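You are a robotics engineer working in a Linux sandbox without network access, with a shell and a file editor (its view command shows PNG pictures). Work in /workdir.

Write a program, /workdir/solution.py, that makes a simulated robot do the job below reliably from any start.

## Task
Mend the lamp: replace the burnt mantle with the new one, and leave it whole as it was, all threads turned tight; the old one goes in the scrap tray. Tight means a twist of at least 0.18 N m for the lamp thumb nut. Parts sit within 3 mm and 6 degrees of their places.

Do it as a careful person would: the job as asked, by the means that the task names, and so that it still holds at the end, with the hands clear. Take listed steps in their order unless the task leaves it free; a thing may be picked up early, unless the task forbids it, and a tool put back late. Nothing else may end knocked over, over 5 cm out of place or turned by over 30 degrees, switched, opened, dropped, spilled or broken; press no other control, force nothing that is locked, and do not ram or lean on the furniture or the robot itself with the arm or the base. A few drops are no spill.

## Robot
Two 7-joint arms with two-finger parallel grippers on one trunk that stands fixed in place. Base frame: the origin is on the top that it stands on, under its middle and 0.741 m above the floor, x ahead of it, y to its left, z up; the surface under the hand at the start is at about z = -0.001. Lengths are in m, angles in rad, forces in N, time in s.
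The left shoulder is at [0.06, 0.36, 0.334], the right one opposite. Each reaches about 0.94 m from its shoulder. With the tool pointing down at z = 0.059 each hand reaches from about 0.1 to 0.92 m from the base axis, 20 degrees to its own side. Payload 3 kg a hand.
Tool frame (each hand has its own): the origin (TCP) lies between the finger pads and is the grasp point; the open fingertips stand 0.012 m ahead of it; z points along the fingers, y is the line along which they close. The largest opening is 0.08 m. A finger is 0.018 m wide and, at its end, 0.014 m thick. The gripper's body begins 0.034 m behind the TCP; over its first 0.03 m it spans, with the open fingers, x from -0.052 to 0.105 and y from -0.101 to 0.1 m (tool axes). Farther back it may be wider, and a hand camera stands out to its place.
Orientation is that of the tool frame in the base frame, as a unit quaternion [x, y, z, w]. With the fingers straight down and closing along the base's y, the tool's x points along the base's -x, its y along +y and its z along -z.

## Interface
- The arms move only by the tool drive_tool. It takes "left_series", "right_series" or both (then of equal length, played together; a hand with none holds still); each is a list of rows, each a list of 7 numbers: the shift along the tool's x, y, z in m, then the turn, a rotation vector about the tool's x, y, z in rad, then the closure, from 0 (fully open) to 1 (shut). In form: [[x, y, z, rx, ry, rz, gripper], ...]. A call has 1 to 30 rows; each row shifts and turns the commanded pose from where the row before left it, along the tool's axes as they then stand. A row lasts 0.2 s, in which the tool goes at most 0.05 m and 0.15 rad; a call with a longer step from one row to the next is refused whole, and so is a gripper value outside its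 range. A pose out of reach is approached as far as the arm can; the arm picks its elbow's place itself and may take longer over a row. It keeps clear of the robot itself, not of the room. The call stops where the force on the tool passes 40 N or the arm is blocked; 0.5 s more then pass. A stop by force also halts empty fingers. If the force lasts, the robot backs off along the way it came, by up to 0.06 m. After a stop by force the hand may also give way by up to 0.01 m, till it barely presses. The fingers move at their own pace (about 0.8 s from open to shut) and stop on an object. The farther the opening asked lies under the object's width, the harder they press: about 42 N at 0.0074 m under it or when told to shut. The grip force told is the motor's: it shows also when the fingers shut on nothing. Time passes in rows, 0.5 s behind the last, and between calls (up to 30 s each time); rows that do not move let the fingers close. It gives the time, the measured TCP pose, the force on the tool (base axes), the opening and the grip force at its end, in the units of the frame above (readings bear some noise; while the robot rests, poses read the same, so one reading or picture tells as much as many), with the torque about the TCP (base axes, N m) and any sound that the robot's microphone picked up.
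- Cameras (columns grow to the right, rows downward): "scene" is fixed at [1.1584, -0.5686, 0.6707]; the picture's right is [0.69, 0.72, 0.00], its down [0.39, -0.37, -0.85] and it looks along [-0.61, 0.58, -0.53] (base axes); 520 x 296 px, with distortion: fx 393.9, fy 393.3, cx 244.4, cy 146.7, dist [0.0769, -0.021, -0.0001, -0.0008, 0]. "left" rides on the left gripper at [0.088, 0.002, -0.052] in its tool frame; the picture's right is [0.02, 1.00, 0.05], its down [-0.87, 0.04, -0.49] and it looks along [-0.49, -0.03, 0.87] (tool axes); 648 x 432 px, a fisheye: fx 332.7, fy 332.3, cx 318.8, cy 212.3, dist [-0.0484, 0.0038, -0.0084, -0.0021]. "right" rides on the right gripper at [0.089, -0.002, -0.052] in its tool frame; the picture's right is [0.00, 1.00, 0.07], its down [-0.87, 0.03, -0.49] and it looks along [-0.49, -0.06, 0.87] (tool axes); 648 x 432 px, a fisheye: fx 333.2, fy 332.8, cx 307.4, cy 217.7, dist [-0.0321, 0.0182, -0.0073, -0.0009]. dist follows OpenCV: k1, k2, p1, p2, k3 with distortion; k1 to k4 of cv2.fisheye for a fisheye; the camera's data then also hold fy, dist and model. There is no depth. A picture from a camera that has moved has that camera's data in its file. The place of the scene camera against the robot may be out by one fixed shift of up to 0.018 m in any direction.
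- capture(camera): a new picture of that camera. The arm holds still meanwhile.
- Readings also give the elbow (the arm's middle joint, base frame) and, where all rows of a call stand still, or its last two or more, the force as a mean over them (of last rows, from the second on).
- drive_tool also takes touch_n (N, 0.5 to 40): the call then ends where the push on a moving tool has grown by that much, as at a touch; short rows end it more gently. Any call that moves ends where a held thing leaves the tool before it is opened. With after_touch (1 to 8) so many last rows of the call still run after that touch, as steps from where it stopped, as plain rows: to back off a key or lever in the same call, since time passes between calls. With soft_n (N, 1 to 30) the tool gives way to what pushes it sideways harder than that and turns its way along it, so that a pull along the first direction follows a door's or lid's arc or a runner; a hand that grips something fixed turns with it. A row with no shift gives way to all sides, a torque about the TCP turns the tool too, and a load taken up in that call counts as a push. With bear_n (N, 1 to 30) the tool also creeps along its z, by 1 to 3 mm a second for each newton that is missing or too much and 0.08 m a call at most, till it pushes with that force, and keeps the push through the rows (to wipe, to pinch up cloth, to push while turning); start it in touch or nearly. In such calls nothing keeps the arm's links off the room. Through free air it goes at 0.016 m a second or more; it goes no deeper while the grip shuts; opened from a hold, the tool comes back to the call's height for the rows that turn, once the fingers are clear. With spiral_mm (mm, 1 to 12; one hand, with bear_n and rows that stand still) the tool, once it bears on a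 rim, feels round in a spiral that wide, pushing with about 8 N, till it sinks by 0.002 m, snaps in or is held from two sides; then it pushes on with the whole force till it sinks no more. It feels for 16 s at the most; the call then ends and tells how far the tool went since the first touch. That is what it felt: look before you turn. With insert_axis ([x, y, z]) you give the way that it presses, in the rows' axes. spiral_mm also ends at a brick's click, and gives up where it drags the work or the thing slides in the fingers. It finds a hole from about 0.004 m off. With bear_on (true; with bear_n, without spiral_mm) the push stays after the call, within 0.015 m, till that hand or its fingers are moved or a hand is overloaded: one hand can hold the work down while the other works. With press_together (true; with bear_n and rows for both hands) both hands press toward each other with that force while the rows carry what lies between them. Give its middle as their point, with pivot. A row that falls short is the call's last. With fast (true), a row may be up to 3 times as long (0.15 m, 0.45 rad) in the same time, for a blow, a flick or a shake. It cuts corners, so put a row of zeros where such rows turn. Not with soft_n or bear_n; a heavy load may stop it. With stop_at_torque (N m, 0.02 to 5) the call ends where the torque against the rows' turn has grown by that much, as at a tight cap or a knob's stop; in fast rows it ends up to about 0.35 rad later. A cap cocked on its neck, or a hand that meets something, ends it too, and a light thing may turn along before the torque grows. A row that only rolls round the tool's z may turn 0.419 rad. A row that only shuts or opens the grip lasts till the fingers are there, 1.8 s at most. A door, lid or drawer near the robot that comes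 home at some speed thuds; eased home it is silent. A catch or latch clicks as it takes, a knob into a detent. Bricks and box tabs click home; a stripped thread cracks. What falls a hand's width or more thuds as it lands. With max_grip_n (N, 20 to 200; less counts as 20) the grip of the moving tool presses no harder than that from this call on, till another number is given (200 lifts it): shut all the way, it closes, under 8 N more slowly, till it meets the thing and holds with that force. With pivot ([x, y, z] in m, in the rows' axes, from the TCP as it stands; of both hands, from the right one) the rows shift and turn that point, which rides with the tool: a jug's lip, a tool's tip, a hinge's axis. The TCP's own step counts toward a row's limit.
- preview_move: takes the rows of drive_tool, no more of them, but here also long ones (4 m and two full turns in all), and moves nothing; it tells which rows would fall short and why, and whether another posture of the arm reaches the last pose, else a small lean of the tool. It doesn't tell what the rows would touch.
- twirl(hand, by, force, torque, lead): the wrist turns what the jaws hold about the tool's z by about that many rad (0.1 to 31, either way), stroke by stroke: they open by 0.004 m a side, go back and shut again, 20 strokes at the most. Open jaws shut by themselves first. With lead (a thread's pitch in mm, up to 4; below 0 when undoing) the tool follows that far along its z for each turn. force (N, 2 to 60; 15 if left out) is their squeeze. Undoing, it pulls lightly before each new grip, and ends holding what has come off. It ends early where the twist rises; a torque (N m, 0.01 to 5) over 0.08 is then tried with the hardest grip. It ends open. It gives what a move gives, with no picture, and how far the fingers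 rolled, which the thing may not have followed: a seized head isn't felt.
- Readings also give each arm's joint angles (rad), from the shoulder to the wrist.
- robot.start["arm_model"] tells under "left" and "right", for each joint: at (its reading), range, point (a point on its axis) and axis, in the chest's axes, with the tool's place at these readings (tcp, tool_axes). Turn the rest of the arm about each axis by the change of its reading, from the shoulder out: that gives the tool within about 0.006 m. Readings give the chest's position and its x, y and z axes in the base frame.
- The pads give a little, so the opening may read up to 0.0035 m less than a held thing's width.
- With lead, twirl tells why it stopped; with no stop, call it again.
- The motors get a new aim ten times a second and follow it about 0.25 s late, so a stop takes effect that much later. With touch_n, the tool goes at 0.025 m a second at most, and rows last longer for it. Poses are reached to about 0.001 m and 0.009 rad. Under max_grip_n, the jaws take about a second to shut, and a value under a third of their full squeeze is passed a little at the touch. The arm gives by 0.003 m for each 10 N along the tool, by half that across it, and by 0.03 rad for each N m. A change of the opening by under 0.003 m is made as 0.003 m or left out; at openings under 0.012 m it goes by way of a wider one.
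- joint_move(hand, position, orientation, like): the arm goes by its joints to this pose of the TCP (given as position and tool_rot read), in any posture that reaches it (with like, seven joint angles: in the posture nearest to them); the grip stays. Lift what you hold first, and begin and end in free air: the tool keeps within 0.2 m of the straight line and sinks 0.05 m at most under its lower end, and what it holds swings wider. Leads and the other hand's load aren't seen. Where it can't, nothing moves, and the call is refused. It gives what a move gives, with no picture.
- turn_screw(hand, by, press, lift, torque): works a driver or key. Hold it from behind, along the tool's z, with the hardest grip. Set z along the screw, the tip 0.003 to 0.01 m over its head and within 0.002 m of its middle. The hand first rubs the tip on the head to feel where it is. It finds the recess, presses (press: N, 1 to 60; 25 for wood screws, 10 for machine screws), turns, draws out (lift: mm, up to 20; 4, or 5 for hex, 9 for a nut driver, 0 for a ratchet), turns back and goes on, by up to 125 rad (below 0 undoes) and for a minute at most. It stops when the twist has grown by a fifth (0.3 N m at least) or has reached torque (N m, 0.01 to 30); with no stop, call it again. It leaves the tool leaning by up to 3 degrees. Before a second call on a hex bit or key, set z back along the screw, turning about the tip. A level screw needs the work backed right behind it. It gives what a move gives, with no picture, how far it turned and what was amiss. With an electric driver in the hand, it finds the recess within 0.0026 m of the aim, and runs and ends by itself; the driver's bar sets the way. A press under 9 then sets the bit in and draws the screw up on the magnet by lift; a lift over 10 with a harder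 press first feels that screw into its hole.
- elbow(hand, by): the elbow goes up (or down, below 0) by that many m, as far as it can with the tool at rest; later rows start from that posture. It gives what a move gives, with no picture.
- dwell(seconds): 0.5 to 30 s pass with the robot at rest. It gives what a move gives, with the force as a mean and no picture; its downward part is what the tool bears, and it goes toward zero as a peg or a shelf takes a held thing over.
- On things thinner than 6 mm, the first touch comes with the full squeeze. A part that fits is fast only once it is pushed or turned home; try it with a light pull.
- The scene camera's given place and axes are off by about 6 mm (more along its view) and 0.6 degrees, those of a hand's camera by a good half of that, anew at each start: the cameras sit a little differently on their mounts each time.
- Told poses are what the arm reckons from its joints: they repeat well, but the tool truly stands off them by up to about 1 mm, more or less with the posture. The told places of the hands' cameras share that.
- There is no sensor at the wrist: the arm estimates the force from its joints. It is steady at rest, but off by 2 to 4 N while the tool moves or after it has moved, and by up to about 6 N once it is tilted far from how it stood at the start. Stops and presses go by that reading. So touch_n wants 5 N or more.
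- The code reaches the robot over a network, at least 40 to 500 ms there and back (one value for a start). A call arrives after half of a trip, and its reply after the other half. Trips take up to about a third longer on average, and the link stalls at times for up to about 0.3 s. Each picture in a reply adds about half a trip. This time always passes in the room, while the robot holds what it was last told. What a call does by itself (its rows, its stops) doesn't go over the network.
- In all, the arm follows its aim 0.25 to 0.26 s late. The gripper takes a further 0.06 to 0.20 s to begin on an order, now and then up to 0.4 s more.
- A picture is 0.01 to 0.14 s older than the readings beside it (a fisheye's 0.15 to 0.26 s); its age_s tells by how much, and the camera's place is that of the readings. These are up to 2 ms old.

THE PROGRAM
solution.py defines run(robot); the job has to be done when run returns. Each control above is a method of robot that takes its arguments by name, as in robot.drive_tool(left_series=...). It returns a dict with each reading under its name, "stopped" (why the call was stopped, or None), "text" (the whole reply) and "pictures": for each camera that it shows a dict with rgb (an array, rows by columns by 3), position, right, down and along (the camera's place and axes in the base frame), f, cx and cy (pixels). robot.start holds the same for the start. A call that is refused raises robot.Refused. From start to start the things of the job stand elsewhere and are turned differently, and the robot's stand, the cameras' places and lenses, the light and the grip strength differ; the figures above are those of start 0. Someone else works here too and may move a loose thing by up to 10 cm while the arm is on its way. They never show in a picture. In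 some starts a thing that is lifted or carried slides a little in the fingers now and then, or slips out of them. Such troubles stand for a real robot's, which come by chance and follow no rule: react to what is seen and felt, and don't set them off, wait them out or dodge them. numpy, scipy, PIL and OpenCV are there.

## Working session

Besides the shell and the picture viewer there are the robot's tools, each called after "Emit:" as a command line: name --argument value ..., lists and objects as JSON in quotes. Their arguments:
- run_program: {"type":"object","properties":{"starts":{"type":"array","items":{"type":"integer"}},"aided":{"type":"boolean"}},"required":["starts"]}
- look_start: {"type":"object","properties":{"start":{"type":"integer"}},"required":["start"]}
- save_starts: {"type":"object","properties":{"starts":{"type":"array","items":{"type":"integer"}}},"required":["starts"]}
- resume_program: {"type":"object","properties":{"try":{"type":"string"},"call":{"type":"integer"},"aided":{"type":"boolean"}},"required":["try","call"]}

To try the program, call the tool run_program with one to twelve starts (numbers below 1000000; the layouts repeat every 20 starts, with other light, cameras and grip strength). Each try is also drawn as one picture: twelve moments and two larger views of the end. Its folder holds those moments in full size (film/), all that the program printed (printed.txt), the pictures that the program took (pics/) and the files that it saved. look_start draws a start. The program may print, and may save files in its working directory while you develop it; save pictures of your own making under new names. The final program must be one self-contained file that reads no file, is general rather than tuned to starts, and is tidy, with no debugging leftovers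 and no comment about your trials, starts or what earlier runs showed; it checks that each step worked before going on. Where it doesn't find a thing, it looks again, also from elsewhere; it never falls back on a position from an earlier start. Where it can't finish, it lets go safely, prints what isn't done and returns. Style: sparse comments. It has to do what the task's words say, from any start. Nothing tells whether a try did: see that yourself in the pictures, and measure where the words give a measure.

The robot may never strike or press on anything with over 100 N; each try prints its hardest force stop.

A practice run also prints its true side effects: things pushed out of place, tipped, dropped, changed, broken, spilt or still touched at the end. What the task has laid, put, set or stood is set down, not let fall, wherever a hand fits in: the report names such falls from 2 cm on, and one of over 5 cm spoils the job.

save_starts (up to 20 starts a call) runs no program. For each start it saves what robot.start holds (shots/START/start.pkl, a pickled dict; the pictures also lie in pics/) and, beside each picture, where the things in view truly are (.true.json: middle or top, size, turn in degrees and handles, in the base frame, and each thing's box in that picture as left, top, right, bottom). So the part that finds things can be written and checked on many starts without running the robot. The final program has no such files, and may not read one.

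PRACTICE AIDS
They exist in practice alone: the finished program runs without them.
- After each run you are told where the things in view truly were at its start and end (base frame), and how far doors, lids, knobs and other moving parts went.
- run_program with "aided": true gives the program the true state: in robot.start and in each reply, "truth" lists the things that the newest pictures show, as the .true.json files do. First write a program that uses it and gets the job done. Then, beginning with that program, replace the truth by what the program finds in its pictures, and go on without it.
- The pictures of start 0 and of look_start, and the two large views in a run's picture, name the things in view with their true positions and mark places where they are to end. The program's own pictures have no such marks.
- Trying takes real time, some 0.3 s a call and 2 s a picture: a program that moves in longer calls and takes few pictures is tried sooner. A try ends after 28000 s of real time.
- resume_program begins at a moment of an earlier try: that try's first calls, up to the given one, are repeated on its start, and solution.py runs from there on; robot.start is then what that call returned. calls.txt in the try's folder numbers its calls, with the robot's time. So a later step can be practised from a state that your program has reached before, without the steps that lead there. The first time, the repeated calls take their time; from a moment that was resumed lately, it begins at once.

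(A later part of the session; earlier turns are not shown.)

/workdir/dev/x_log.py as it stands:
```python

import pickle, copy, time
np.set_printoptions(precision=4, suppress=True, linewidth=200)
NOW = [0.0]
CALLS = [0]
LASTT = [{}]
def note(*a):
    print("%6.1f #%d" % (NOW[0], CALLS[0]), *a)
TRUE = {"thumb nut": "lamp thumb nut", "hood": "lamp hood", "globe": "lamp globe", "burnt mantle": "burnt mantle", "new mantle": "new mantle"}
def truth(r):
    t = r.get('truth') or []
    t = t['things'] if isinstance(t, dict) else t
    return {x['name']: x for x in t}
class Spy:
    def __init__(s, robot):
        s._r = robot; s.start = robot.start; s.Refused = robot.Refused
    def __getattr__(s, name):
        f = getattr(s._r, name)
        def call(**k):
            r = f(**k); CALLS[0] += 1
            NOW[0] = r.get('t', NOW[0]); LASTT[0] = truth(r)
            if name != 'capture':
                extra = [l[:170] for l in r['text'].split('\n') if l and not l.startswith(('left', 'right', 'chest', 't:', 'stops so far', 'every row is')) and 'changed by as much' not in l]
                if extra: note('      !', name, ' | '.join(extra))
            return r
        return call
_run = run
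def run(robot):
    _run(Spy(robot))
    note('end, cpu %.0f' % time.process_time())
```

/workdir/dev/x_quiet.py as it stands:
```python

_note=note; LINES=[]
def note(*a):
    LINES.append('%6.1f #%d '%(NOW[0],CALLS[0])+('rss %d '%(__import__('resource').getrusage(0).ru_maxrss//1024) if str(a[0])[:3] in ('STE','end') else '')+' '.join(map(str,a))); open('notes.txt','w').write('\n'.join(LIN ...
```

```bash
cd /workdir/dev && ls && cat build.sh && wc -l p*.py && cat p7*.py
```

```text
base.py
body_flip.py
brief.py
build.sh
cam.py
crop.py
data.py
e1.py
e2.py
ed.py
gold.pkl
mk_resume.py
mont.py
old_job.txt
p0_head.py
p1_motion.py
p2_arm.py
p3_bench.py
p4_view.py
p5_fit.py
p6_eyes.py
p7_job.py
py
restore.py
surveys.pkl
t1.py
t10.py
t11.py
t12.py
t13.py
t14.py
t15.py
t19.py
t2.py
t3.py
t4.py
t5.py
t6.py
t7.py
t8.py
t9.py
t_bundle.py
t_mast.py
t_plan.py
t_reach.py
t_reach2.py
t_table.py
t_tray.py
tight.py
util.py
vis.py
x_aided.py
x_log.py
x_quiet.py
x_rec.py
x_res.py
#!/bin/sh
cd /workdir/dev && cat p[0-9]_*.py x_log.py x_rec.py "$@" x_quiet.py > ../solution.py && python3 -c "exec(open('/workdir/solution.py').read())"
   64 p0_head.py
  163 p1_motion.py
  192 p2_arm.py
  163 p3_bench.py
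  160 p4_view.py
  141 p5_fit.py
  325 p6_eyes.py
  580 p7_job.py
 1788 total


# ---------------------------------------------------------------- the job

class Job:
    HOVER = 0.05
    LEANS = SLANT * np.array([-0.6, -0.5, -0.25, 0, 0.25, 0.5, 0.75, 1, 1.2, 1.35])
    STATIONS = [(0.52, 0.26), (0.4, 0.36), (0.62, 0.34), (0.36, 0.24)]
    SPIRAL = [0 * UP] + [0.0008 * ring * heading(2 * np.pi * i / (6 * ring))
                         for ring in (1, 2, 3) for i in range(6 * ring)]

    def __init__(self, robot):
        self.arms = [Arm(robot, "left"), Arm(robot, "right")]
        self.bench = Bench()
        self.eyes = Eyes(robot, self.bench)
        self.held = self.grip = self.view = None
        self.home = self.facing = None
        self.parked = []

    # -- choosing poses

    def obstacles(self, *but):
        return self.bench.obstacles(*but) + self.parked

    def options(self, part, poses, *but, lift=HOVER):
        return Options(self.arm, poses, lift, self.bench.opening(part), self.bench.ground(), self.obstacles(*but))

    def standing_options(self, part, foot, *but, lift=HOVER):
        grip = self.bench.grip_of(part)
        return self.options(part, [upright_pose(grip, foot, yaw) for yaw in self.arm.yaws(foot)], *but, lift=lift)

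    def lamp_options(self, part, shift=0.0):
        foot = self.bench.seat(part) + shift
        return self.standing_options(part, foot, "lamp", lift=self.bench.rod_top() + 0.03 - foot[2])

    def pick_options(self, part, *but):
        """Grips on a loose part. A fallen one is taken so that it can be stood up, or by its ends to be moved."""
        bench, (foot, axis) = self.bench, self.bench.loose[part]
        yaws, poses, costs = self.arm.yaws(foot), [], []
        if bench.is_lying(part):
            along, step = np.arctan2(axis[1], axis[0]), np.pi if part is HOOD else np.pi / 2
            yaws = along + step * np.unique(np.round((yaws - along) / step))
        for yaw, lean, back in grid(yaws, self.LEANS, (0, 0.005)):
            place = bench.as_gripped(part, Pose(foot, yaw, lean))
            pose = Pose(place.foot + bench.scale * (part.height - part.depth) * place.axis, yaw, lean)
            grip = place.seen_from(pose)
            if is_endwise(grip):
                cost = 40 + 10 * abs(lean)
                pose = Pose(bench.middle(part, place) + (part.radius - 0.005) * UP, yaw, lean)
            elif axis[2] > 0.9:
                cost = 15 * abs(lean - part.lean)
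            elif part is HOOD:
                cost = 100 * (grip.axis[2] > -0.1)
            else:
                cost = 10 * (standing_lean(grip) - 0.25) ** 2 + 6 * (place.axis @ axis < 0)
            pose = pose.shifted(-(REACH_IN + back) * pose.R[:, 2])
            tips = pose.p[2] - FINGERTIP @ np.abs(pose.R[2])
            poses.append(pose.raised(max(0, bench.floor(pose.p) + 0.002 - tips)))
            costs.append(cost + 600 * back)
        options = self.options(part, poses, part, *but)
        options.effort += costs
        return options

    def tray_options(self, *but):
        middle = self.bench.on_table(self.bench.tray.middle) + 0.035 * UP
        nearer = -heading(self.arm.kin.bearing(middle))
        ways = grid((0, 0.02), self.arm.yaws(middle, 0.25), (0, 0.3, 0.55, 0.8, 1.1), (-0.6, -0.3, 0, 0.3, 0.6))
        poses = [Pose(middle + d * nearer, yaw, [aside, SLANT - tip, 0]) for d, yaw, tip, aside in ways]
        options = self.options(BURNT, poses, "tray", *but)
        options.effort += 50 * ways[:, 0] + 4 * norm(ways[:, 2:])
        return options

    def winding_room(self):
        """The widest range of yaws through which the hand can turn on the nut."""
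        options = self.lamp_options(NUT)
        easy = options.effort < options.effort.min() + 0.5
        runs, _ = ndimage.label(easy & (options.gaps >= min(0.02, options.gaps[easy].max() - 0.005)))
        widest = runs == 1 + np.argmax(np.bincount(runs)[1:])
        yaws = np.array([pose.yaw for pose in options.poses])[widest]
        return yaws.min(), yaws.max()

    def free_spot(self, part, kept):
        """A place on the table for a part, out of the way of the moves in `kept`."""
        bench = self.bench
        feet = bench.lamp + np.array([r * heading(a) for r in np.arange(0.13, 0.45, 0.025)
                                      for a in np.arange(0, 2 * np.pi, 0.025 / r)])
        radius = bench.scale * part.radius
        column = feet[:, None] + np.array([[0.005], [bench.scale * part.height]]) * UP
        reach = norm((feet - self.arm.kin.shoulder)[:, :2])
        costs = (crowding(clearance(column, radius + 0.02, self.obstacles()))
                 + crowding(clearance(column, radius, kept))
                 + shortfall(bench.table.inside(feet), radius + 0.1, 0.04) ** 2
                 + shortfall(reach, 0.41, 0.08) + shortfall(0.65, reach, 0.08) + 4 * norm(feet - bench.lamp))
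        tried = []
        for _ in range(6):
            i = np.argmin(costs)
            options = self.standing_options(part, feet[i])
            tried.append((costs[i] + options.costs().min(), feet[i], options.sweep()))
            costs[norm(feet - feet[i]) < 0.05] = np.inf
        return min(tried, key=lambda spot: spot[0])[1:]

    def ways_to_keep(self):
        bench = self.bench
        kept = [self.lamp_options(BURNT).sweep()]
        kept += [self.pick_options(part).sweep() for part in {FRESH, GLOBE} & {*bench.loose}]
        if BURNT in bench.fitted:
            kept.append(self.tray_options().sweep())
        if GLOBE in bench.fitted:
            foot, way = self.free_spot(GLOBE, kept)
            kept += [way, bench.bulk(GLOBE, Place(foot))]
        return kept

    def plan(self):
        """Choose the hand, and how to shift the lamp if it stands in that hand's way."""
        bench = self.bench
        shifts = np.array([0 * UP] + [r * heading(a * np.pi / 6) for r in (0.06, 0.11, 0.16) for a in range(12)])
        room = np.minimum(clearance((bench.lamp + shifts + 0.02 * UP)[:, None], 0.11, bench.obstacles("lamp")),
                          bench.table.inside(bench.lamp + shifts) - 0.08)
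        trouble = shifts.any(1) * (10 + 10 * norm(shifts) + 1e3 * (room < 0))
        plans = []
        for arm in self.arms:
            self.arm = arm
            errands = self.pick_options(FRESH, "lamp"), self.tray_options("lamp")
            costs = trouble + [sum(options.costs(bench.lamp_bulk(shift)).min() for options in errands)
                               for shift in shifts]
            for i in np.argsort(costs)[:3]:
                at_lamp = sum(self.lamp_options(part, shifts[i]).costs().min() for part in (NUT, BURNT))
                plans.append((costs[i] + 2 * at_lamp, arm, shifts[i]))
                note("plan", arm.hand, shifts[i], "%.1f %.1f" % (costs[i], at_lamp))  # DEV
        _, self.arm, shift = min(plans, key=lambda plan: plan[0])
        return shift

    # -- moving about and looking

    def travel(self, goal):
        """Go round everything to the goal; tells whether the hand got there."""
        arm, bench = self.arm, self.bench
        load = bench.bulk(self.held, self.grip) if self.held else None
        for tries_left in reversed(range(5)):
            arm.lift_elbow()
            if arm.is_at(goal, 0.008):
                return True
            way, gap = arm.route(goal, self.obstacles() + bench.ground() + KEEP_OUT, load)
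            note("travel", goal.p, "yaw %.2f" % goal.yaw, goal.lean, "gap %.3f" % gap, len(way))  # DEV
            if gap < -0.003 or not tries_left:
                break
            for pose, posture in way:
                if arm.swing(pose, posture) or np.abs(arm.joints - posture).max() > 0.3:
                    note("   ASTRAY", arm.pose.p, arm.joints, posture)  # DEV
                    break
        note("MISSED", goal.p, arm.pose.p)  # DEV
        arm.missed.append(goal)
        return False

    def look(self):
        self.view = self.eyes.capture(self.arm)
        if self.held:
            self.grip = self.eyes.held(self.view, self.held, self.grip)
        return self.view

    def search(self, name, around, seen):
        """Look from here, then from above and from all sides, until `seen(view)`."""
        if seen(self.look()):
            return
        for back in (0.03, 0.16):
            poses = [Pose(at_height(around, 0.33) - back * heading(yaw), yaw) for yaw in self.arm.yaws(around, 0.9)]
            costs = self.options(GLOBE, poses, lift=0).costs()
            for i in np.argsort(costs)[:(costs < 10).sum()]:
                note("SEARCH", name)  # DEV
                if self.travel(poses[i]) and seen(self.look()):
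                    return
        raise Failed(f"the {name} is nowhere to be seen")

    def find(self, part):
        self.search(part.name, self.bench.loose[part].foot, partial(self.eyes.anywhere, part=part))

    def find_lamp(self):
        self.search("lamp", self.bench.lamp, self.eyes.lamp)

    def over_lamp(self, pose_at):
        """Hover over the lamp until it is seen to be under the hand; gives the hand's yaw."""
        for _ in range(5):
            goal, before = pose_at(), self.bench.lamp
            arrived = self.travel(goal)
            self.find_lamp()
            moved = self.bench.lamp - before
            if norm(moved) > 0.02:
                self.home = self.home + moved
            if arrived and norm(moved) < 0.008 and self.travel(goal):
                return goal.yaw
        raise Failed("the hand does not get over the lamp")

    def survey(self):
        scene, views = self.eyes.capture(), [self.eyes.capture(arm) for arm in self.arms]
        for i, (x, y) in enumerate(self.STATIONS):
            for arm in self.arms:
                side = np.sign(arm.kin.shoulder[1])
                arm.go(Pose(at_height(arm.aim.p, 0.47), arm.aim.yaw),
                       Pose([x, y * side, 0.47], -side * np.pi / 2), step=0.04)
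            views += [self.eyes.capture(arm) for arm in self.arms]
            if i:
                missing = self.eyes.survey(scene, views)
                if not missing:
                    return
        raise Failed(f"the {missing} is nowhere to be seen")

    def study_lamp(self):
        """Look at the lamp closely from all sides; tells whether it stood still."""
        bench, views = self.bench, []
        yaws = sorted(np.linspace(*self.winding_room(), 5), reverse=self.arm.aim.yaw > np.mean(self.winding_room()))
        poses = [self.at_seat(NUT, yaw).raised(h) for yaw, h in zip(yaws, (0.12, 0.025, 0.1, 0.025, 0.06))]
        poses.append(self.standing_options(GLOBE, bench.seat(NUT), "lamp", lift=0).choose())
        for pose in poses:
            self.travel(pose)
            views.append(self.look())
            if not self.eyes.sight_lamp(views[-1]):
                return False
            self.eyes.calibrate()
        self.home, self.facing = bench.lamp, self.eyes.lamp_turn(views)
        return True

    def prepare(self):
        for _ in range(3):
            self.parked = []
            self.survey()
            shift = self.plan()
            self.parked = [arm.park() for arm in self.arms if arm is not self.arm]
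            if self.study_lamp():
                break
        else:
            raise Failed("the lamp does not stay put")
        if shift.any():
            self.stand_lamp(shift)

    # -- picking and placing

    def at_seat(self, part, yaw):
        return upright_pose(self.bench.grip_of(part), self.bench.seat(part), yaw)

    def above_rod(self, pose):
        return pose.raised(max(0.025, self.bench.rod_top() + 0.03 - pose.p[2]))

    def hold(self, part, grip):
        arm, bench = self.arm, self.bench
        arm.shut()
        note("   hold", part.name, arm.width, arm.force)  # DEV
        self.held, self.grip, arm.held_width = part, grip, arm.width
        bench.loose.pop(part, None)
        bench.fitted.pop(part, None)
        if abs(arm.width - bench.scale * (part.height if is_endwise(grip) else part.width)) > 0.005:
            raise Lost

    def take_off(self, part):
        arm, bench = self.arm, self.bench
        arm.open(bench.opening(part))
        if part is NUT:
            self.undo_nut()
        else:
            yaw = self.over_lamp(lambda: self.above_rod(self.lamp_options(part).choose()))
            goal = self.at_seat(part, yaw)
            arm.go(self.above_rod(goal), goal)
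            arm.settle(goal)
        self.hold(part, bench.grip_of(part))
        arm.go(arm.aim.raised(bench.rod_top() + 0.03 - self.grip.carried_by(arm.aim).foot[2]), step=0.008)
        self.eyes.lamp(self.look())

    def reach_for(self, part):
        """Bring the open fingers round a loose part; tells whether they got there."""
        arm, bench = self.arm, self.bench
        arm.open(bench.opening(part))
        goal, expected = self.pick_options(part).choose(), bench.loose[part]
        hover = goal.raised(self.HOVER + 0.03 * bench.is_lying(part))
        arrived = self.travel(hover)
        self.find(part)
        moved, turned = np.subtract(bench.loose[part], expected)
        if not (arrived and norm(moved) < 0.01 and norm(turned * [1, 1, 0.2]) < 0.08 and self.travel(hover)):
            return False
        goal, hover = goal.shifted(moved), hover.shifted(moved - 0.01 * UP)
        arm.go(hover)
        if arm.is_at(hover):
            arm.go(goal)
            arm.settle(goal)
        if not arm.is_at(goal):
            note("MISSED", goal.p, arm.pose.p)  # DEV
            arm.missed.append(goal)
            arm.go(arm.aim.raised(hover.p[2] - arm.aim.p[2]))
        return arm.is_at(goal)

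    def pick_up(self, part):
        arm, bench = self.arm, self.bench
        if not any(self.reach_for(part) for _ in range(10)):
            raise Failed(f"the fingers do not get round the {part.name}")
        grip = bench.as_gripped(part, arm.aim).seen_from(arm.aim)
        self.hold(part, grip if is_endwise(grip) else Place(grip.foot * [1, 0, 1], unit(grip.axis * [1, 0, 1])))
        arm.go(arm.aim.raised(self.HOVER))
        self.look()

    def touch_down(self, goal, enough):
        """Lower until something is met; a touch more than `enough` above the goal is tried with a push."""
        arm = self.arm
        for _ in range(8):
            arm.move(goal.raised(-0.005), step=0.002, touch_n=5)
            short, rest = arm.pose.p[2] - goal.p[2], arm.force[2]
            note("   touch %.1f mm" % (1e3 * short), 1e3 * (arm.pose.p - goal.p)[:2], arm.force, arm.width)  # DEV
            if short < enough:
                return
            arm.move(goal.raised(short - 0.003))
            note("   nudge %.1f mm" % (1e3 * (arm.pose.p - goal.p)[2]), arm.force)  # DEV
            if arm.force[2] > rest + 4:
                arm.move(goal.raised(short))
                return

    def lowered(self, pose):
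        """The pose brought down until the held part is on the table."""
        place = self.grip.carried_by(pose)
        return pose.raised(self.bench.floor(place.foot) + self.eyes.solid(self.held, place).depth() - place.foot[2])

    def set_down(self, pose):
        goal = self.lowered(pose)
        self.arm.go(goal.raised(0.014))
        self.touch_down(goal, 0.0035)

    def set_aside(self):
        """Put the held part on the table, as nearly upright as the grip allows."""
        upright = 0 if is_endwise(self.grip) else standing_lean(self.grip)
        for _ in range(4):
            foot, _ = self.free_spot(self.held, self.ways_to_keep())
            ways = grid(self.arm.yaws(foot), np.linspace(upright, 0, 1 + int(abs(upright) / 0.06)))
            poses = [Pose(foot, *way) for way in ways]
            options = self.options(self.held, [self.lowered(pose.shifted(-pose.R @ self.grip.foot)) for pose in poses])
            options.effort += 50 * np.abs(ways[:, 1] - upright)
            # In case it ends up lying, it should point a way that suits the next grip.
            options.effort += np.resize(self.standing_options(self.held, foot).costs().clip(max=20) / 5, len(ways))
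            goal = options.choose()
            if self.travel(goal.raised(self.HOVER)):
                self.look()
                return self.set_down(goal)
        raise Failed(f"there is no place to put the {self.held.name}")

    def scrap(self):
        for _ in range(6):
            before = self.bench.tray.middle
            goal = self.tray_options().choose()
            arrived = self.travel(goal.raised(self.HOVER))
            self.search("scrap tray", before, lambda view: self.eyes.tray([view]))
            if arrived and norm(self.bench.tray.middle - before) < 0.012 and self.travel(goal.raised(self.HOVER)):
                return self.set_down(goal)
        raise Failed("the hand does not get over the scrap tray")

    def feel_onto_rod(self, choose_yaw, height):
        """Lower the held part over the rod, at spot after spot; yields how far above `height` it stops."""
        arm, bench = self.arm, self.bench

        def over(z, yaw):
            return upright_pose(self.grip, at_height(bench.lamp, z), yaw)

        yaw = self.over_lamp(lambda: over(bench.rod_top() + 0.02, choose_yaw()))
        stuck, tries = bench.rod_top(), 0
        for _ in range(50):
            offset = spin(yaw * UP) @ self.SPIRAL[tries % len(self.SPIRAL)]
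            arm.go(over(stuck + 0.003, yaw).shifted(offset), step=0.01)
            arm.settle(over(stuck + 0.003, yaw).shifted(offset))
            before = over(height, yaw)
            self.touch_down(before.shifted(offset), 0.001)
            self.eyes.lamp(self.look())
            stuck = self.grip.carried_by(arm.pose).foot[2]
            note("   short %.1f" % (1e3 * (stuck - height)), tries)  # DEV
            yield stuck - height
            tries = 0 if norm(over(height, yaw).p - before.p) > 0.002 else tries + 1
            arm.go(arm.aim.raised(0.003))
        raise Failed(f"the {self.held.name} does not go on")

    def put_on(self):
        def choose_yaw():
            return self.lamp_options(self.held).choose().yaw

        for short in self.feel_onto_rod(choose_yaw, self.bench.seat(self.held)[2]):
            if short < 0.003:
                return

    def let_go(self):
        arm, bench = self.arm, self.bench
        arm.open(max(bench.opening(self.held or NUT), arm.held_width + 0.015))
        self.held = self.grip = None
        at_lamp = norm((arm.aim.p - bench.lamp)[:2]) < 0.04
        arm.go(self.above_rod(arm.aim) if at_lamp else arm.aim.raised(self.HOVER), step=0.02)

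    def transfer(self, part, deliver, done):
        """Fetch and deliver a part until it is seen to be where it belongs."""
        bench = self.bench
        for _ in range(12):
            with suppress(Lost):
                if part in bench.fitted:
                    self.take_off(part)
                else:
                    self.pick_up(part)
                if is_handy(part, self.grip):
                    deliver()
                else:
                    self.set_aside()
            bench.loose[part] = self.grip.carried_by(self.lowered(self.arm.pose))
            self.let_go()
            self.find(part)
            if done(part):
                return
            note("AGAIN", part.name)  # DEV
        raise Failed(f"the {part.name} does not get to its place")

    # -- the nut

    def over_nut(self, share):
        """Hover over the nut with the wrist wound through a share of its room."""
        arm = self.arm

        def hover():
            return self.above_rod(self.at_seat(NUT, np.interp(share, (0, 1), self.winding_room())))

        if arm.is_at(Pose(hover().p, arm.aim.yaw), 0.015):
            arm.roll(arm.aim.yaw - hover().yaw, 0.41)
        return self.over_lamp(hover)

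    def reach_nut(self, share):
        """Bring the open fingers round the nut; gives the angle that the wrist has room for."""
        self.arm.open(self.bench.opening(NUT))
        goal = self.at_seat(NUT, self.over_nut(share))
        self.arm.go(goal.raised(0.015), goal)
        self.arm.settle(goal)
        return np.ptp(self.winding_room())

    def spin_nut(self, angle):
        self.arm.shut()
        self.arm.roll(angle, 0.41, LEAD * angle)
        note("   stroke %.2f" % angle, self.arm.width, self.arm.force, self.arm.torque)  # DEV
        self.bench.fitted[NUT] = self.bench.fitted[NUT] - LEAD * angle * UP

    def twist_nut(self, angle, limit):
        """A short, firm turn that also bears the lamp down; gives the twist felt at its end."""
        arm = self.arm
        arm.shut(200)
        arm.drive([arm.aim] * 3, bear_n=12)
        stopped = arm.roll(angle, 0.1, bear_n=12, stop_at_torque=limit)
        loaded = arm.torque[2]
        note("   twisted", 1e3 * (arm.pose.p - self.at_seat(NUT, 0).p), arm.width, arm.force, arm.torque)  # DEV
        # The torque reading has an offset that stays the same while the arm rests.
        arm.open(self.bench.opening(NUT))
        twist = limit if "torque" in (stopped or "") else (loaded - arm.torque[2]) * np.sign(angle)
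        note("   twist %.2f: %.2f" % (angle, twist))  # DEV
        self.let_go()
        return twist

    def comes_away(self):
        arm = self.arm
        start, rest = arm.aim, arm.force[2]
        for rise in (0.003, 0.006, 0.008):
            arm.move(start.raised(rise))
            note("   pull %.1f" % (1e3 * (arm.pose.p[2] - start.p[2])), rest, arm.force)  # DEV
            if arm.force[2] < rest / 2 - 4.5:
                arm.move(start)
                return False
        return True

    def undo_nut(self):
        bench = self.bench
        stiff = bench.slack() < 0.004
        for _ in range(40):
            room = self.reach_nut(0)
            if stiff:
                stiff = self.twist_nut(-0.7, 1.0) > 0.13
                continue
            self.spin_nut(-room)
            if bench.slack() > 0.006 and self.comes_away():
                return
            self.let_go()
        raise Failed("the nut does not come off")

    def start_nut(self):
        arm, bench = self.arm, self.bench
        on_tip = 0.003
        for short in self.feel_onto_rod(lambda: self.winding_room()[1], bench.rod_top() - on_tip):
            on_tip = np.clip(short, on_tip, 0.0045)
            if short < on_tip - 0.0013:
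                break
        foot, yaw = self.grip.carried_by(arm.aim).foot, arm.aim.yaw
        arm.drive([upright_pose(self.grip, foot - LEAD * angle * UP, yaw - angle)
                   for angle in np.arange(0, min(4.1, yaw - self.winding_room()[0]), 0.138)])

    def tighten_nut(self):
        """Run the nut down lightly to just over the hood, then turn it until it twice feels tight."""
        bench, free, felt = self.bench, np.inf, 0
        for _ in range(60):
            room = self.reach_nut(1)
            seen = (bench.slack() - 0.0003) / LEAD
            free = seen if bench.slack() > 0.003 else min(free, seen)
            if free > 1:
                self.spin_nut(min(free, room))
                self.let_go()
                free -= room
            else:
                twist = self.twist_nut(0.9, 0.45)
                felt = 0 if twist < 0.08 else felt + (twist > 0.2)
            if felt == 2:
                return
        raise Failed("the nut does not get tight")

    # -- the whole lamp

    def carry_lamp(self, shift, turn):
        """Carry the lamp by its nut, just clear of the table, for as long as its weight is felt."""
        arm = self.arm
        room = self.reach_nut(0.5)
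        arm.shut(200)
        arm.held_width, start = arm.width, arm.aim
        goal = Pose(start.p + shift, start.yaw + np.clip(turn, -room / 2, room / 2))
        with suppress(Lost):
            for pose in [start, *start.line_to(goal, 0.012, 0.2)]:
                if arm.move(pose.raised(0.0065), step=0.004, turn=0.07) or arm.force[2] > -4.5:
                    break
                note("carried", arm.pose.p - start.p, arm.force, arm.width)  # DEV
            else:
                arm.move(goal, step=0.002)
        self.bench.lamp = self.bench.on_table(arm.pose.p)
        self.let_go()
        self.find_lamp()

    def stand_lamp(self, shift=0.0):
        """See that the lamp stands at a shift from its own place, facing as it did."""
        for _ in range(5):
            views = []
            for share in (0.9, 0.1, 0.5):
                self.over_nut(share)
                views.append(self.view)
            off, turn = self.home + shift - self.bench.lamp, wrap(self.facing - self.eyes.lamp_turn(views))
            note("lamp off", off, turn)  # DEV
            if norm(off) < 0.015 and abs(turn) < 0.3:
                return
            self.carry_lamp(off, turn)
        raise Failed("the lamp does not get to its place")

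    def finish(self):
        self.stand_lamp()
        if not self.bench.is_seated(NUT):
            raise Failed("the nut is tight before it is down on the hood")

    def steps(self):
        bench, move = self.bench, self.transfer
        return [("finding the things", self.prepare)] \
            + [(f"taking off the {part.name}", partial(move, part, self.set_aside, bench.is_aside))
               for part in (NUT, HOOD, GLOBE)] \
            + [("scrapping the burnt mantle", partial(move, BURNT, self.scrap, bench.is_scrapped))] \
            + [(f"fitting the {part.name}", partial(move, part, self.put_on, bench.is_seated))
               for part in (FRESH, GLOBE, HOOD)] \
            + [("fitting the thumb nut", partial(move, NUT, self.start_nut, bench.is_on_rod)),
               ("tightening the thumb nut", self.tighten_nut), ("checking the lamp", self.finish)]

    def withdraw(self):
        """Put down whatever is held and lift the hand clear."""
        arm = self.arm
        if self.held:
            with suppress(Failed, Lost):
                arm.go(arm.aim.raised(0.12), step=0.008)
                self.set_aside()
            with suppress(Lost):
                self.touch_down(self.lowered(arm.aim), 0.0035)
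        arm.open(arm.width + 0.02)
        arm.move(arm.aim.raised(np.clip(0.4 - arm.aim.p[2], 0, 0.15)), step=0.02)


def run(robot):
    job = Job(robot)
    steps = job.steps()
    try:
        while steps:
            note("STEP", steps[0][0])  # DEV
            steps[0][1]()
            steps.pop(0)
    except (Failed, robot.Refused) as why:
        print(f"Stopped: {why}. Not done: {', '.join(name for name, _ in steps)}.")
    finally:
        job.withdraw()
```

```bash
cd /workdir/dev && cat p0*.py p1*.py p2*.py
```

```text
"""Replace the burnt mantle of a paraffin lamp."""

import itertools
import time
from collections import namedtuple
from contextlib import suppress
from functools import cached_property, partial, reduce
from operator import attrgetter

import cv2
import numpy as np
from scipy import ndimage
from scipy.optimize import least_squares
from scipy.sparse.csgraph import dijkstra
from scipy.spatial.transform import Rotation

UP = np.array([0.0, 0.0, 1.0])
DOWNWARD = np.diag([-1.0, 1.0, -1.0])
OPENING = 0.08
FINGERTIP = np.array([0.009, 0.0, 0.012])
SLANT = np.pi / 4


class Failed(Exception):
    """A step cannot be completed."""


class Lost(Exception):
    """The fingers do not have the part that they should hold."""


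def spin(vector):
    return Rotation.from_rotvec(vector).as_matrix()


def spin_of(matrix):
    return Rotation.from_matrix(matrix).as_rotvec()


def norm(v):
    return np.linalg.norm(v, axis=-1)


def unit(v):
    v = np.asarray(v, float)
    return v / (norm(v)[..., None] + 1e-12)


def wrap(angle):
    return (angle + np.pi) % (2 * np.pi) - np.pi


def heading(angle):
    angle = np.asarray(angle, float)
    return np.stack([np.cos(angle), np.sin(angle), 0 * angle], -1)


def shortfall(value, wanted, scale):
    return (np.maximum(wanted - value, 0) / scale) ** 2


def at_height(point, z):
    return np.array([point[0], point[1], z])


# ---------------------------------------------------------------- motion

class Pose:
    """A tool pose. The yaw is not wrapped, so it also tells how the wrist is wound."""

    def __init__(self, p, yaw, lean=0.0):
        self.p = np.array(p, float)
        self.yaw = float(yaw)
        self.lean = np.array([0.0, lean, 0.0] if np.isscalar(lean) else lean, float)
        self.R = spin(self.yaw * UP) @ DOWNWARD @ spin(self.lean)

    @classmethod
    def of(cls, p, R, near):
        yaw = near + wrap(np.arctan2(-R[0, 1], R[1, 1]) - near)
        return cls(p, yaw, spin_of((spin(yaw * UP) @ DOWNWARD).T @ R))

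    def shifted(self, by):
        return Pose(self.p + by, self.yaw, self.lean)

    def raised(self, by):
        return self.shifted(by * UP)

    def toward(self, other, t):
        return Pose(self.p + t * (other.p - self.p), self.yaw + t * (other.yaw - self.yaw),
                    self.lean + t * (other.lean - self.lean))

    def is_like(self, other):
        """Whether the poses are about the same but for their height."""
        return norm((other.p - self.p)[:2]) < 0.012 and self.angle_to(other) < 0.1

    def angle_to(self, other):
        return abs(other.yaw - self.yaw) + norm(other.lean - self.lean)

    def line_to(self, other, step=0.04, turn=0.14):
        n = int(np.ceil(max(1, norm(other.p - self.p) / step, self.angle_to(other) / turn)))
        return [self.toward(other, (i + 1) / n) for i in range(n)]


class Post(namedtuple("Post", "foot radius top")):
    """An upright cylinder to keep clear of."""

    def distance(self, points):
        side = norm(points[..., :2] - np.asarray(self.foot)[:2]) - self.radius
        over = points[..., 2] - self.top
        return np.hypot(side.clip(0), over.clip(0)) + np.maximum(side, over).clip(max=0)


class Block(namedtuple("Block", "middle axes half")):
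    """A box to keep clear of."""

    def distance(self, points):
        out = np.abs((points - self.middle) @ self.axes) - self.half
        return norm(out.clip(0)) + out.max(-1).clip(max=0)


class Balls(namedtuple("Balls", "middles radii")):
    """Spheres to keep clear of."""

    def distance(self, points):
        return reduce(np.minimum, (norm(points - middle) - radius for middle, radius in zip(*self)))


# The robot keeps its hands out of these zones round the feet of its arms.
KEEP_OUT = [Post((0.06, y), 0.097, 0.25) for y in (-0.36, 0.36)]


def clearance(middles, radii, obstacles):
    gap = np.ones(middles.shape[:-2])
    for obstacle in obstacles:
        gap = np.minimum(gap, (obstacle.distance(middles) - radii).min(-1))
    return gap


class Kinematics:
    """Postures of one arm, for many tool poses at once."""

    # Spheres over the hand (x, y, z, radius in the tool frame) and over the forearm
    # (back from the wrist, to the side, radius).
    HAND = np.array(
        [[0, y, z, 0.012] for y in (-0.007, 0, 0.007) for z in (0, -0.02)]
        + [[0, y, z, 0.024] for y in np.linspace(-0.08, 0.08, 7) for z in (-0.055, -0.085)]
        + [[0.09, 0, -0.055, 0.02], [0.055, 0, -0.07, 0.012], [-0.033, 0, -0.056, 0.021],
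           [0, 0, -0.13, 0.047], [0, 0, -0.19, 0.052], [0, 0, -0.24, 0.052],
           [0, -0.06, -0.125, 0.033], [0, 0.06, -0.125, 0.033]])
    FINGERS = 6
    FOREARM = np.array([[0, 0, 0.06], [0, 0.07, 0.06], [0.07, 0.09, 0.038], [0.12, 0.085, 0.038],
                        [0.18, 0.05, 0.05], [0.22, 0, 0.06], [0.29, 0, 0.06]])

    def __init__(self, start, hand):
        model = start["arm_model"][hand]
        chest, axes = np.array(start["chest position"]), np.array(start["chest axes"])
        self.at = np.array(model["at"])
        self.low, self.high = np.array(model["range"]).T
        self.low[5] = 0.03  # The wrist is bent one way only.
        self.points = np.array(model["point"]) @ axes + chest
        self.axes = unit(np.array(model["axis"]) @ axes)
        self.tcp = np.array(model["tcp"]) @ axes + chest
        self.tool = spin(spin_of((np.array(model["tool_axes"]) @ axes).T))
        self.shoulder = self.points[0]
        self.mirror = np.sign(self.axes[0, 2])

    def forward(self, q):
        R, t = np.tile(np.eye(3), (len(q), 1, 1)), np.zeros((len(q), 3))
        points, axes = [], []
        for point, axis, angle in zip(self.points, self.axes, (q - self.at).T):
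            points.append(R @ point + t)
            axes.append(R @ axis)
            K = np.cross(np.eye(3), axis)
            angle = angle[:, None, None]
            R = R @ (np.eye(3) + np.sin(angle) * K + (1 - np.cos(angle)) * (K @ K))
            t = points[-1] - R @ point
        return np.stack(points, 1), np.stack(axes, 1), R @ self.tcp + t, R @ self.tool

    def approach(self, q, p, R, rounds=3):
        """Move the postures q toward the poses; gives them with what is left to go."""
        for i in range(rounds + 1):
            points, axes, tcp, tool = self.forward(q)
            error = np.hstack([p - tcp, 0.2 * spin_of(R @ tool.transpose(0, 2, 1))])
            if i == rounds:
                return q, norm(error)
            Jt = np.concatenate([np.cross(axes, tcp[:, None] - points), 0.2 * axes], 2)
            J = Jt.transpose(0, 2, 1)
            rest = -0.3 * q * np.eye(7)[2]
            wanted = error[..., None] - J @ rest[..., None]
            change = rest + (Jt @ np.linalg.solve(J @ Jt + 1e-4 * np.eye(6), wanted))[..., 0]
            change /= np.maximum(1, np.abs(change).max(1, keepdims=True) / 0.3)
            q = np.clip(q + change, self.low, self.high)

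    def bearing(self, p):
        return np.arctan2(p[..., 1] - self.shoulder[1], p[..., 0] - self.shoulder[0])

    def wound(self, p, R, q):
        """The tool pose with the yaw that goes with the posture."""
        return Pose.of(p, R, self.bearing(p) - self.mirror * q[6])

    def postures(self, poses):
        """The elbow-up posture for each pose, and how awkward it is."""
        p, yaw, lean = (np.array([getattr(pose, key) for pose in poses]) for key in ("p", "yaw", "lean"))
        q = np.tile([0, 0.3, 0, 2.0, 0, np.pi - 2.3, 0], (len(poses), 1))
        q[:, 0], q[:, 6] = self.mirror * self.bearing(p), self.mirror * (self.bearing(p) - yaw)
        origin = self.forward(q)[2]
        for t in (0.2, 0.4, 0.6, 0.8, 1, 1, 1):
            R = spin(yaw[:, None] * UP) @ DOWNWARD @ spin(t * lean)
            q, miss = self.approach(q, origin + t * (p - origin), R)
        return q, self.strain(q) + miss / 0.0005

    def strain(self, q):
        """Grows near joint limits, and with a stretched or tilted elbow."""
        margin = np.minimum(q - self.low, self.high - q)
        return shortfall(margin, 0.45, 0.25).sum(1) + shortfall(np.abs(q[:, 3]), 1.2, 0.5) + 0.2 * q[:, 2] ** 2

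    def body(self, q, opening, load=None):
        """Spheres that cover the hand, its load and the links."""
        points, axes, tcp, tool = self.forward(q)
        spheres = self.HAND.copy() if load is None else np.vstack([self.HAND, np.column_stack(load)])
        spheres[:self.FINGERS, 1] += np.sign(spheres[:self.FINGERS, 1]) * opening / 2
        hand = tcp[:, None] + spheres[:, :3] @ tool.transpose(0, 2, 1)
        forearm = points[:, 5:6] + self.mirror * (self.FOREARM[:, 1:2] * axes[:, 5:6]
                                                  - self.FOREARM[:, :1] * axes[:, 4:5])
        return (np.concatenate([hand, forearm, points[:, 3:4]], 1),
                np.concatenate([spheres[:, 3], self.FOREARM[:, 2], [0.1]]))


class Arm:
    """One arm, driven through absolute poses."""

    def __init__(self, robot, hand):
        self.robot, self.hand = robot, hand
        self.kin = Kinematics(robot.start, hand)
        self.closure = self.held_width = 0.0
        self.missed = []
        self.read(robot.start)

    def read(self, reply, expected=None):
        def get(name):
            return np.array(reply[f"{self.hand}_{name}"])

        self.joints, self.force, self.torque = get("joint angles"), get("wrist_force"), get("wrist_torque")
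        self.width = float(get("width"))
        self.pose = self.kin.wound(get("position"), Rotation.from_quat(get("tool_rot")).as_matrix(), self.joints)
        # The aim is the commanded pose that rows start from; readings pull it back slowly.
        self.aim = self.pose
        if expected is not None and not reply["stopped"] and self.is_at(expected):
            self.aim = Pose.of(expected.p, expected.R, self.pose.yaw).toward(self.pose, 0.3)
        return reply["stopped"]

    def is_at(self, pose, within=0.003):
        return norm(self.pose.p - pose.p) < within and norm(spin_of(self.pose.R.T @ pose.R)) < 10 * within

    def call(self, control, expected=None, **arguments):
        stopped = self.read(control(**arguments), expected)
        if self.held_width and "left the tool" in (stopped or ""):
            self.shut()
        if self.width < self.held_width - 0.007:
            raise Lost
        return stopped

    def rows(self, poses):
        return [[*(a.R.T @ (b.p - a.p)).tolist(), *spin_of(a.R.T @ b.R).tolist(), self.closure]
                for a, b in zip([self.aim, *poses], poses)]

    def drive(self, poses, **options):
        """Go through the poses, one row each; gives the reason of a stop, if any."""
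        rows = self.rows(poses)
        for i in range(0, len(rows), 30):
            series = {f"{self.hand}_series": rows[i:i + 30]}
            stopped = self.call(self.robot.drive_tool, poses[i:i + 30][-1], **series, **options)
            if stopped:
                return stopped
        return None

    def move(self, *goals, step=0.04, turn=0.14, **options):
        legs = [a.line_to(b, step, turn) for a, b in zip([self.aim, *goals], goals)]
        return self.drive(list(itertools.chain(*legs)), **options)

    def go(self, *goals, step=0.015):
        if self.move(*goals, step=step) and self.move(goals[-1], step=step / 2):
            raise Failed("the hand is blocked")

    def settle(self, goal, within=0.0003):
        for _ in range(3):
            if norm((goal.p - self.pose.p)[:2]) < within and self.is_at(goal, 0.001):
                return None
            self.aim = self.aim.toward(self.pose, 0.4)
            stopped = self.move(goal, step=0.02)
            if stopped:
                return stopped
        return None

    def roll(self, angle, pace, advance=0.0, **options):
        """Turn about the tool's own axis, clockwise seen from above."""
        n = int(abs(angle) / pace) + 1
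        start = self.aim
        return self.drive([Pose.of(start.p + t * advance * start.R[:, 2], start.R @ spin(t * angle * UP),
                                   start.yaw - t * angle) for t in np.arange(1, n + 1) / n], **options)

    def open(self, width=OPENING):
        self.held_width = 0.0
        closure = float(np.clip(1 - width / OPENING, 0, 1))
        if closure != self.closure or abs(self.width - width) > 0.003:
            self.closure = closure
            self.drive([self.aim])

    def shut(self, squeeze=20):
        self.closure = 1.0
        self.drive([self.aim], max_grip_n=squeeze)

    def park(self):
        """Lift the arm out of the other one's way; gives the room that it takes."""
        pose = Pose([0.4, self.kin.shoulder[1], 0.62], self.aim.yaw)
        self.swing(pose, self.kin.postures([pose])[0][0])
        middles, radii = self.kin.body(self.joints[None], self.width)
        points, axes = (found[0] for found in self.kin.forward(self.joints[None])[:2])
        upper_arm = [points[1] + 0.065 * axes[1], points[1] - 0.065 * axes[1], (points[1] + points[3]) / 2]
        return Balls(np.vstack([middles[0], upper_arm]), np.append(radii, [0.07] * 3))

    def yaws(self, point, step=0.15):
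        """The yaws that the wrist can be wound to over a point; a leaning tool gets a little farther."""
        windings = np.arange(self.kin.low[6] - 0.9, self.kin.high[6] + 0.9, step)
        return self.kin.bearing(point) - self.kin.mirror * windings

    def reaches(self, pose):
        series = {f"{self.hand}_series": self.rows(self.aim.line_to(pose, 1, 1.5))}
        with suppress(self.robot.Refused):
            return "no clear posture" not in self.robot.preview_move(**series)["text"]
        return True

    def lift_elbow(self):
        if abs(self.joints[2]) > 0.3:
            with suppress(self.robot.Refused):
                self.call(self.robot.elbow, self.aim, hand=self.hand, by=0.3)
            note("   elbow", self.joints)  # DEV

    def swing(self, pose, posture):
        """Go by the joints; if that is refused, trace the same way with the tool."""
        try:
            return self.call(self.robot.joint_move, hand=self.hand, position=pose.p.tolist(), like=posture.tolist(),
                             orientation=Rotation.from_matrix(pose.R).as_quat().tolist())
        except self.robot.Refused:
            import sys; note("REFUSED", sys.exc_info()[1], self.joints, posture)  # DEV
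            way = np.linspace(self.joints, posture, 3 + int(np.abs(posture - self.joints).sum() / 0.15))[1:-1]
            return self.move(*map(self.kin.wound, *self.kin.forward(way)[2:], way), pose)

    def route(self, goal, obstacles, load=None):
        """Poses and postures along the cheapest way to the goal, and the least clearance on it."""
        start = self.pose
        poses = [start, goal] + [end.raised(h) for end in (start, goal) for h in (0.05, 0.12, 0.2, 0.3)]
        for t, turn, z, out in itertools.product((0, 0.5, 1), (0, 0.5, 1), (0.3, 0.43), (-0.12, 0, 0.12)):
            p, turned = start.toward(goal, t).p, start.toward(goal, turn)
            poses.append(Pose(at_height(p, z) + out * heading(self.kin.bearing(p)), turned.yaw, turned.lean))
        q, effort = self.kin.postures(poses)
        q[0] = self.joints
        gaps = clearance(*self.kin.body(q, self.width, load), obstacles)
        costs = 0.25 + 0.25 * np.abs(q[:, None] - q).max(-1) + crowding(gaps) + effort * (0.5 + effort)
        checked = {}
        while True:
            before, path = dijkstra(costs, indices=0, return_predecessors=True)[1], [1]
            while path[0]:
                path.insert(0, before[path[0]])
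            legs = list(zip(path, path[1:]))
            if all(leg in checked for leg in legs):
                return [(poses[j], q[j]) for _, j in legs], min(checked[leg] for leg in legs) - min(gaps[0], 0)
            for i, j in set(legs) - set(checked):
                along = np.linspace(q[i], q[j], 4 + int(np.abs(q[i] - q[j]).max() / 0.06))
                gap = clearance(*self.kin.body(along, self.width, load), obstacles)
                tcp = self.kin.forward(along)[2]
                strays = norm(tcp - np.linspace(tcp[0], tcp[-1], len(tcp))).max() > 0.16 \
                    or tcp[:, 2].min() < tcp[[0, -1], 2].min() - 0.035
                costs[i, j] += 1e3 * strays + crowding(gap.min()) - crowding(gaps[[i, j]].min()) \
                    + 0.03 * crowding(gap).sum()
                checked[i, j] = gap.min()


def crowding(gap):
    return shortfall(gap, 0.05, 0.02) + shortfall(gap, 0.015, 0.004) + 3 * np.maximum(0.1 - gap, 0)


class Options:
    """Poses to choose from, each reached from `lift` straight above."""

    def __init__(self, arm, poses, lift, opening, ground, obstacles):
        self.arm, self.poses = arm, poses
        kin = arm.kin
        q, self.effort = kin.postures(poses)
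        self.detour = 0.05 * np.abs(q - arm.joints).max(1)
        p, R = np.array([pose.p for pose in poses]), np.array([pose.R for pose in poses])
        bodies = []
        for height in np.linspace(0, lift, 1 + int(np.ceil(lift / 0.035))):
            q, miss = kin.approach(q, p + height * UP, R)
            self.effort = np.maximum(self.effort, kin.strain(q) + miss / 0.0005)
            middles, self.radii = kin.body(q, opening)
            bodies.append(middles)
        self.middles = np.stack(bodies, 1)
        self.gaps = clearance(self.middles, self.radii, obstacles).min(1)
        fingers = clearance(bodies[0][:, :kin.FINGERS], self.radii[:kin.FINGERS], KEEP_OUT)
        rest = clearance(bodies[0][:, kin.FINGERS:], self.radii[kin.FINGERS:], ground + KEEP_OUT)
        self.effort += shortfall(fingers, 0.014, 0.001) + shortfall(rest, 0.012, 0.003)
        self.detour += [100 * sum(map(pose.is_like, arm.missed)) for pose in poses]

    def costs(self, more_obstacles=()):
        gaps = np.minimum(self.gaps, clearance(self.middles, self.radii, more_obstacles).min(1))
        return self.effort + self.detour + crowding(gaps)

    def sweep(self):
        """The room that the arm takes at the best pose."""
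        middles = self.middles[np.argmin(self.costs())]
        return Balls(middles.reshape(-1, 3), np.tile(self.radii, len(middles)))

    def choose(self):
        poses = [self.poses[i] for i in np.argsort(self.costs())[:12] if self.gaps[i] > -0.008]
        if not poses:
            raise Failed("there is no room for the hand")
        pose = next(filter(self.arm.reaches, poses), poses[0]); note("   choice", poses.index(pose), np.sort(self.costs())[:3]); return pose  # DEV
        return next(filter(self.arm.reaches, poses), poses[0])
```

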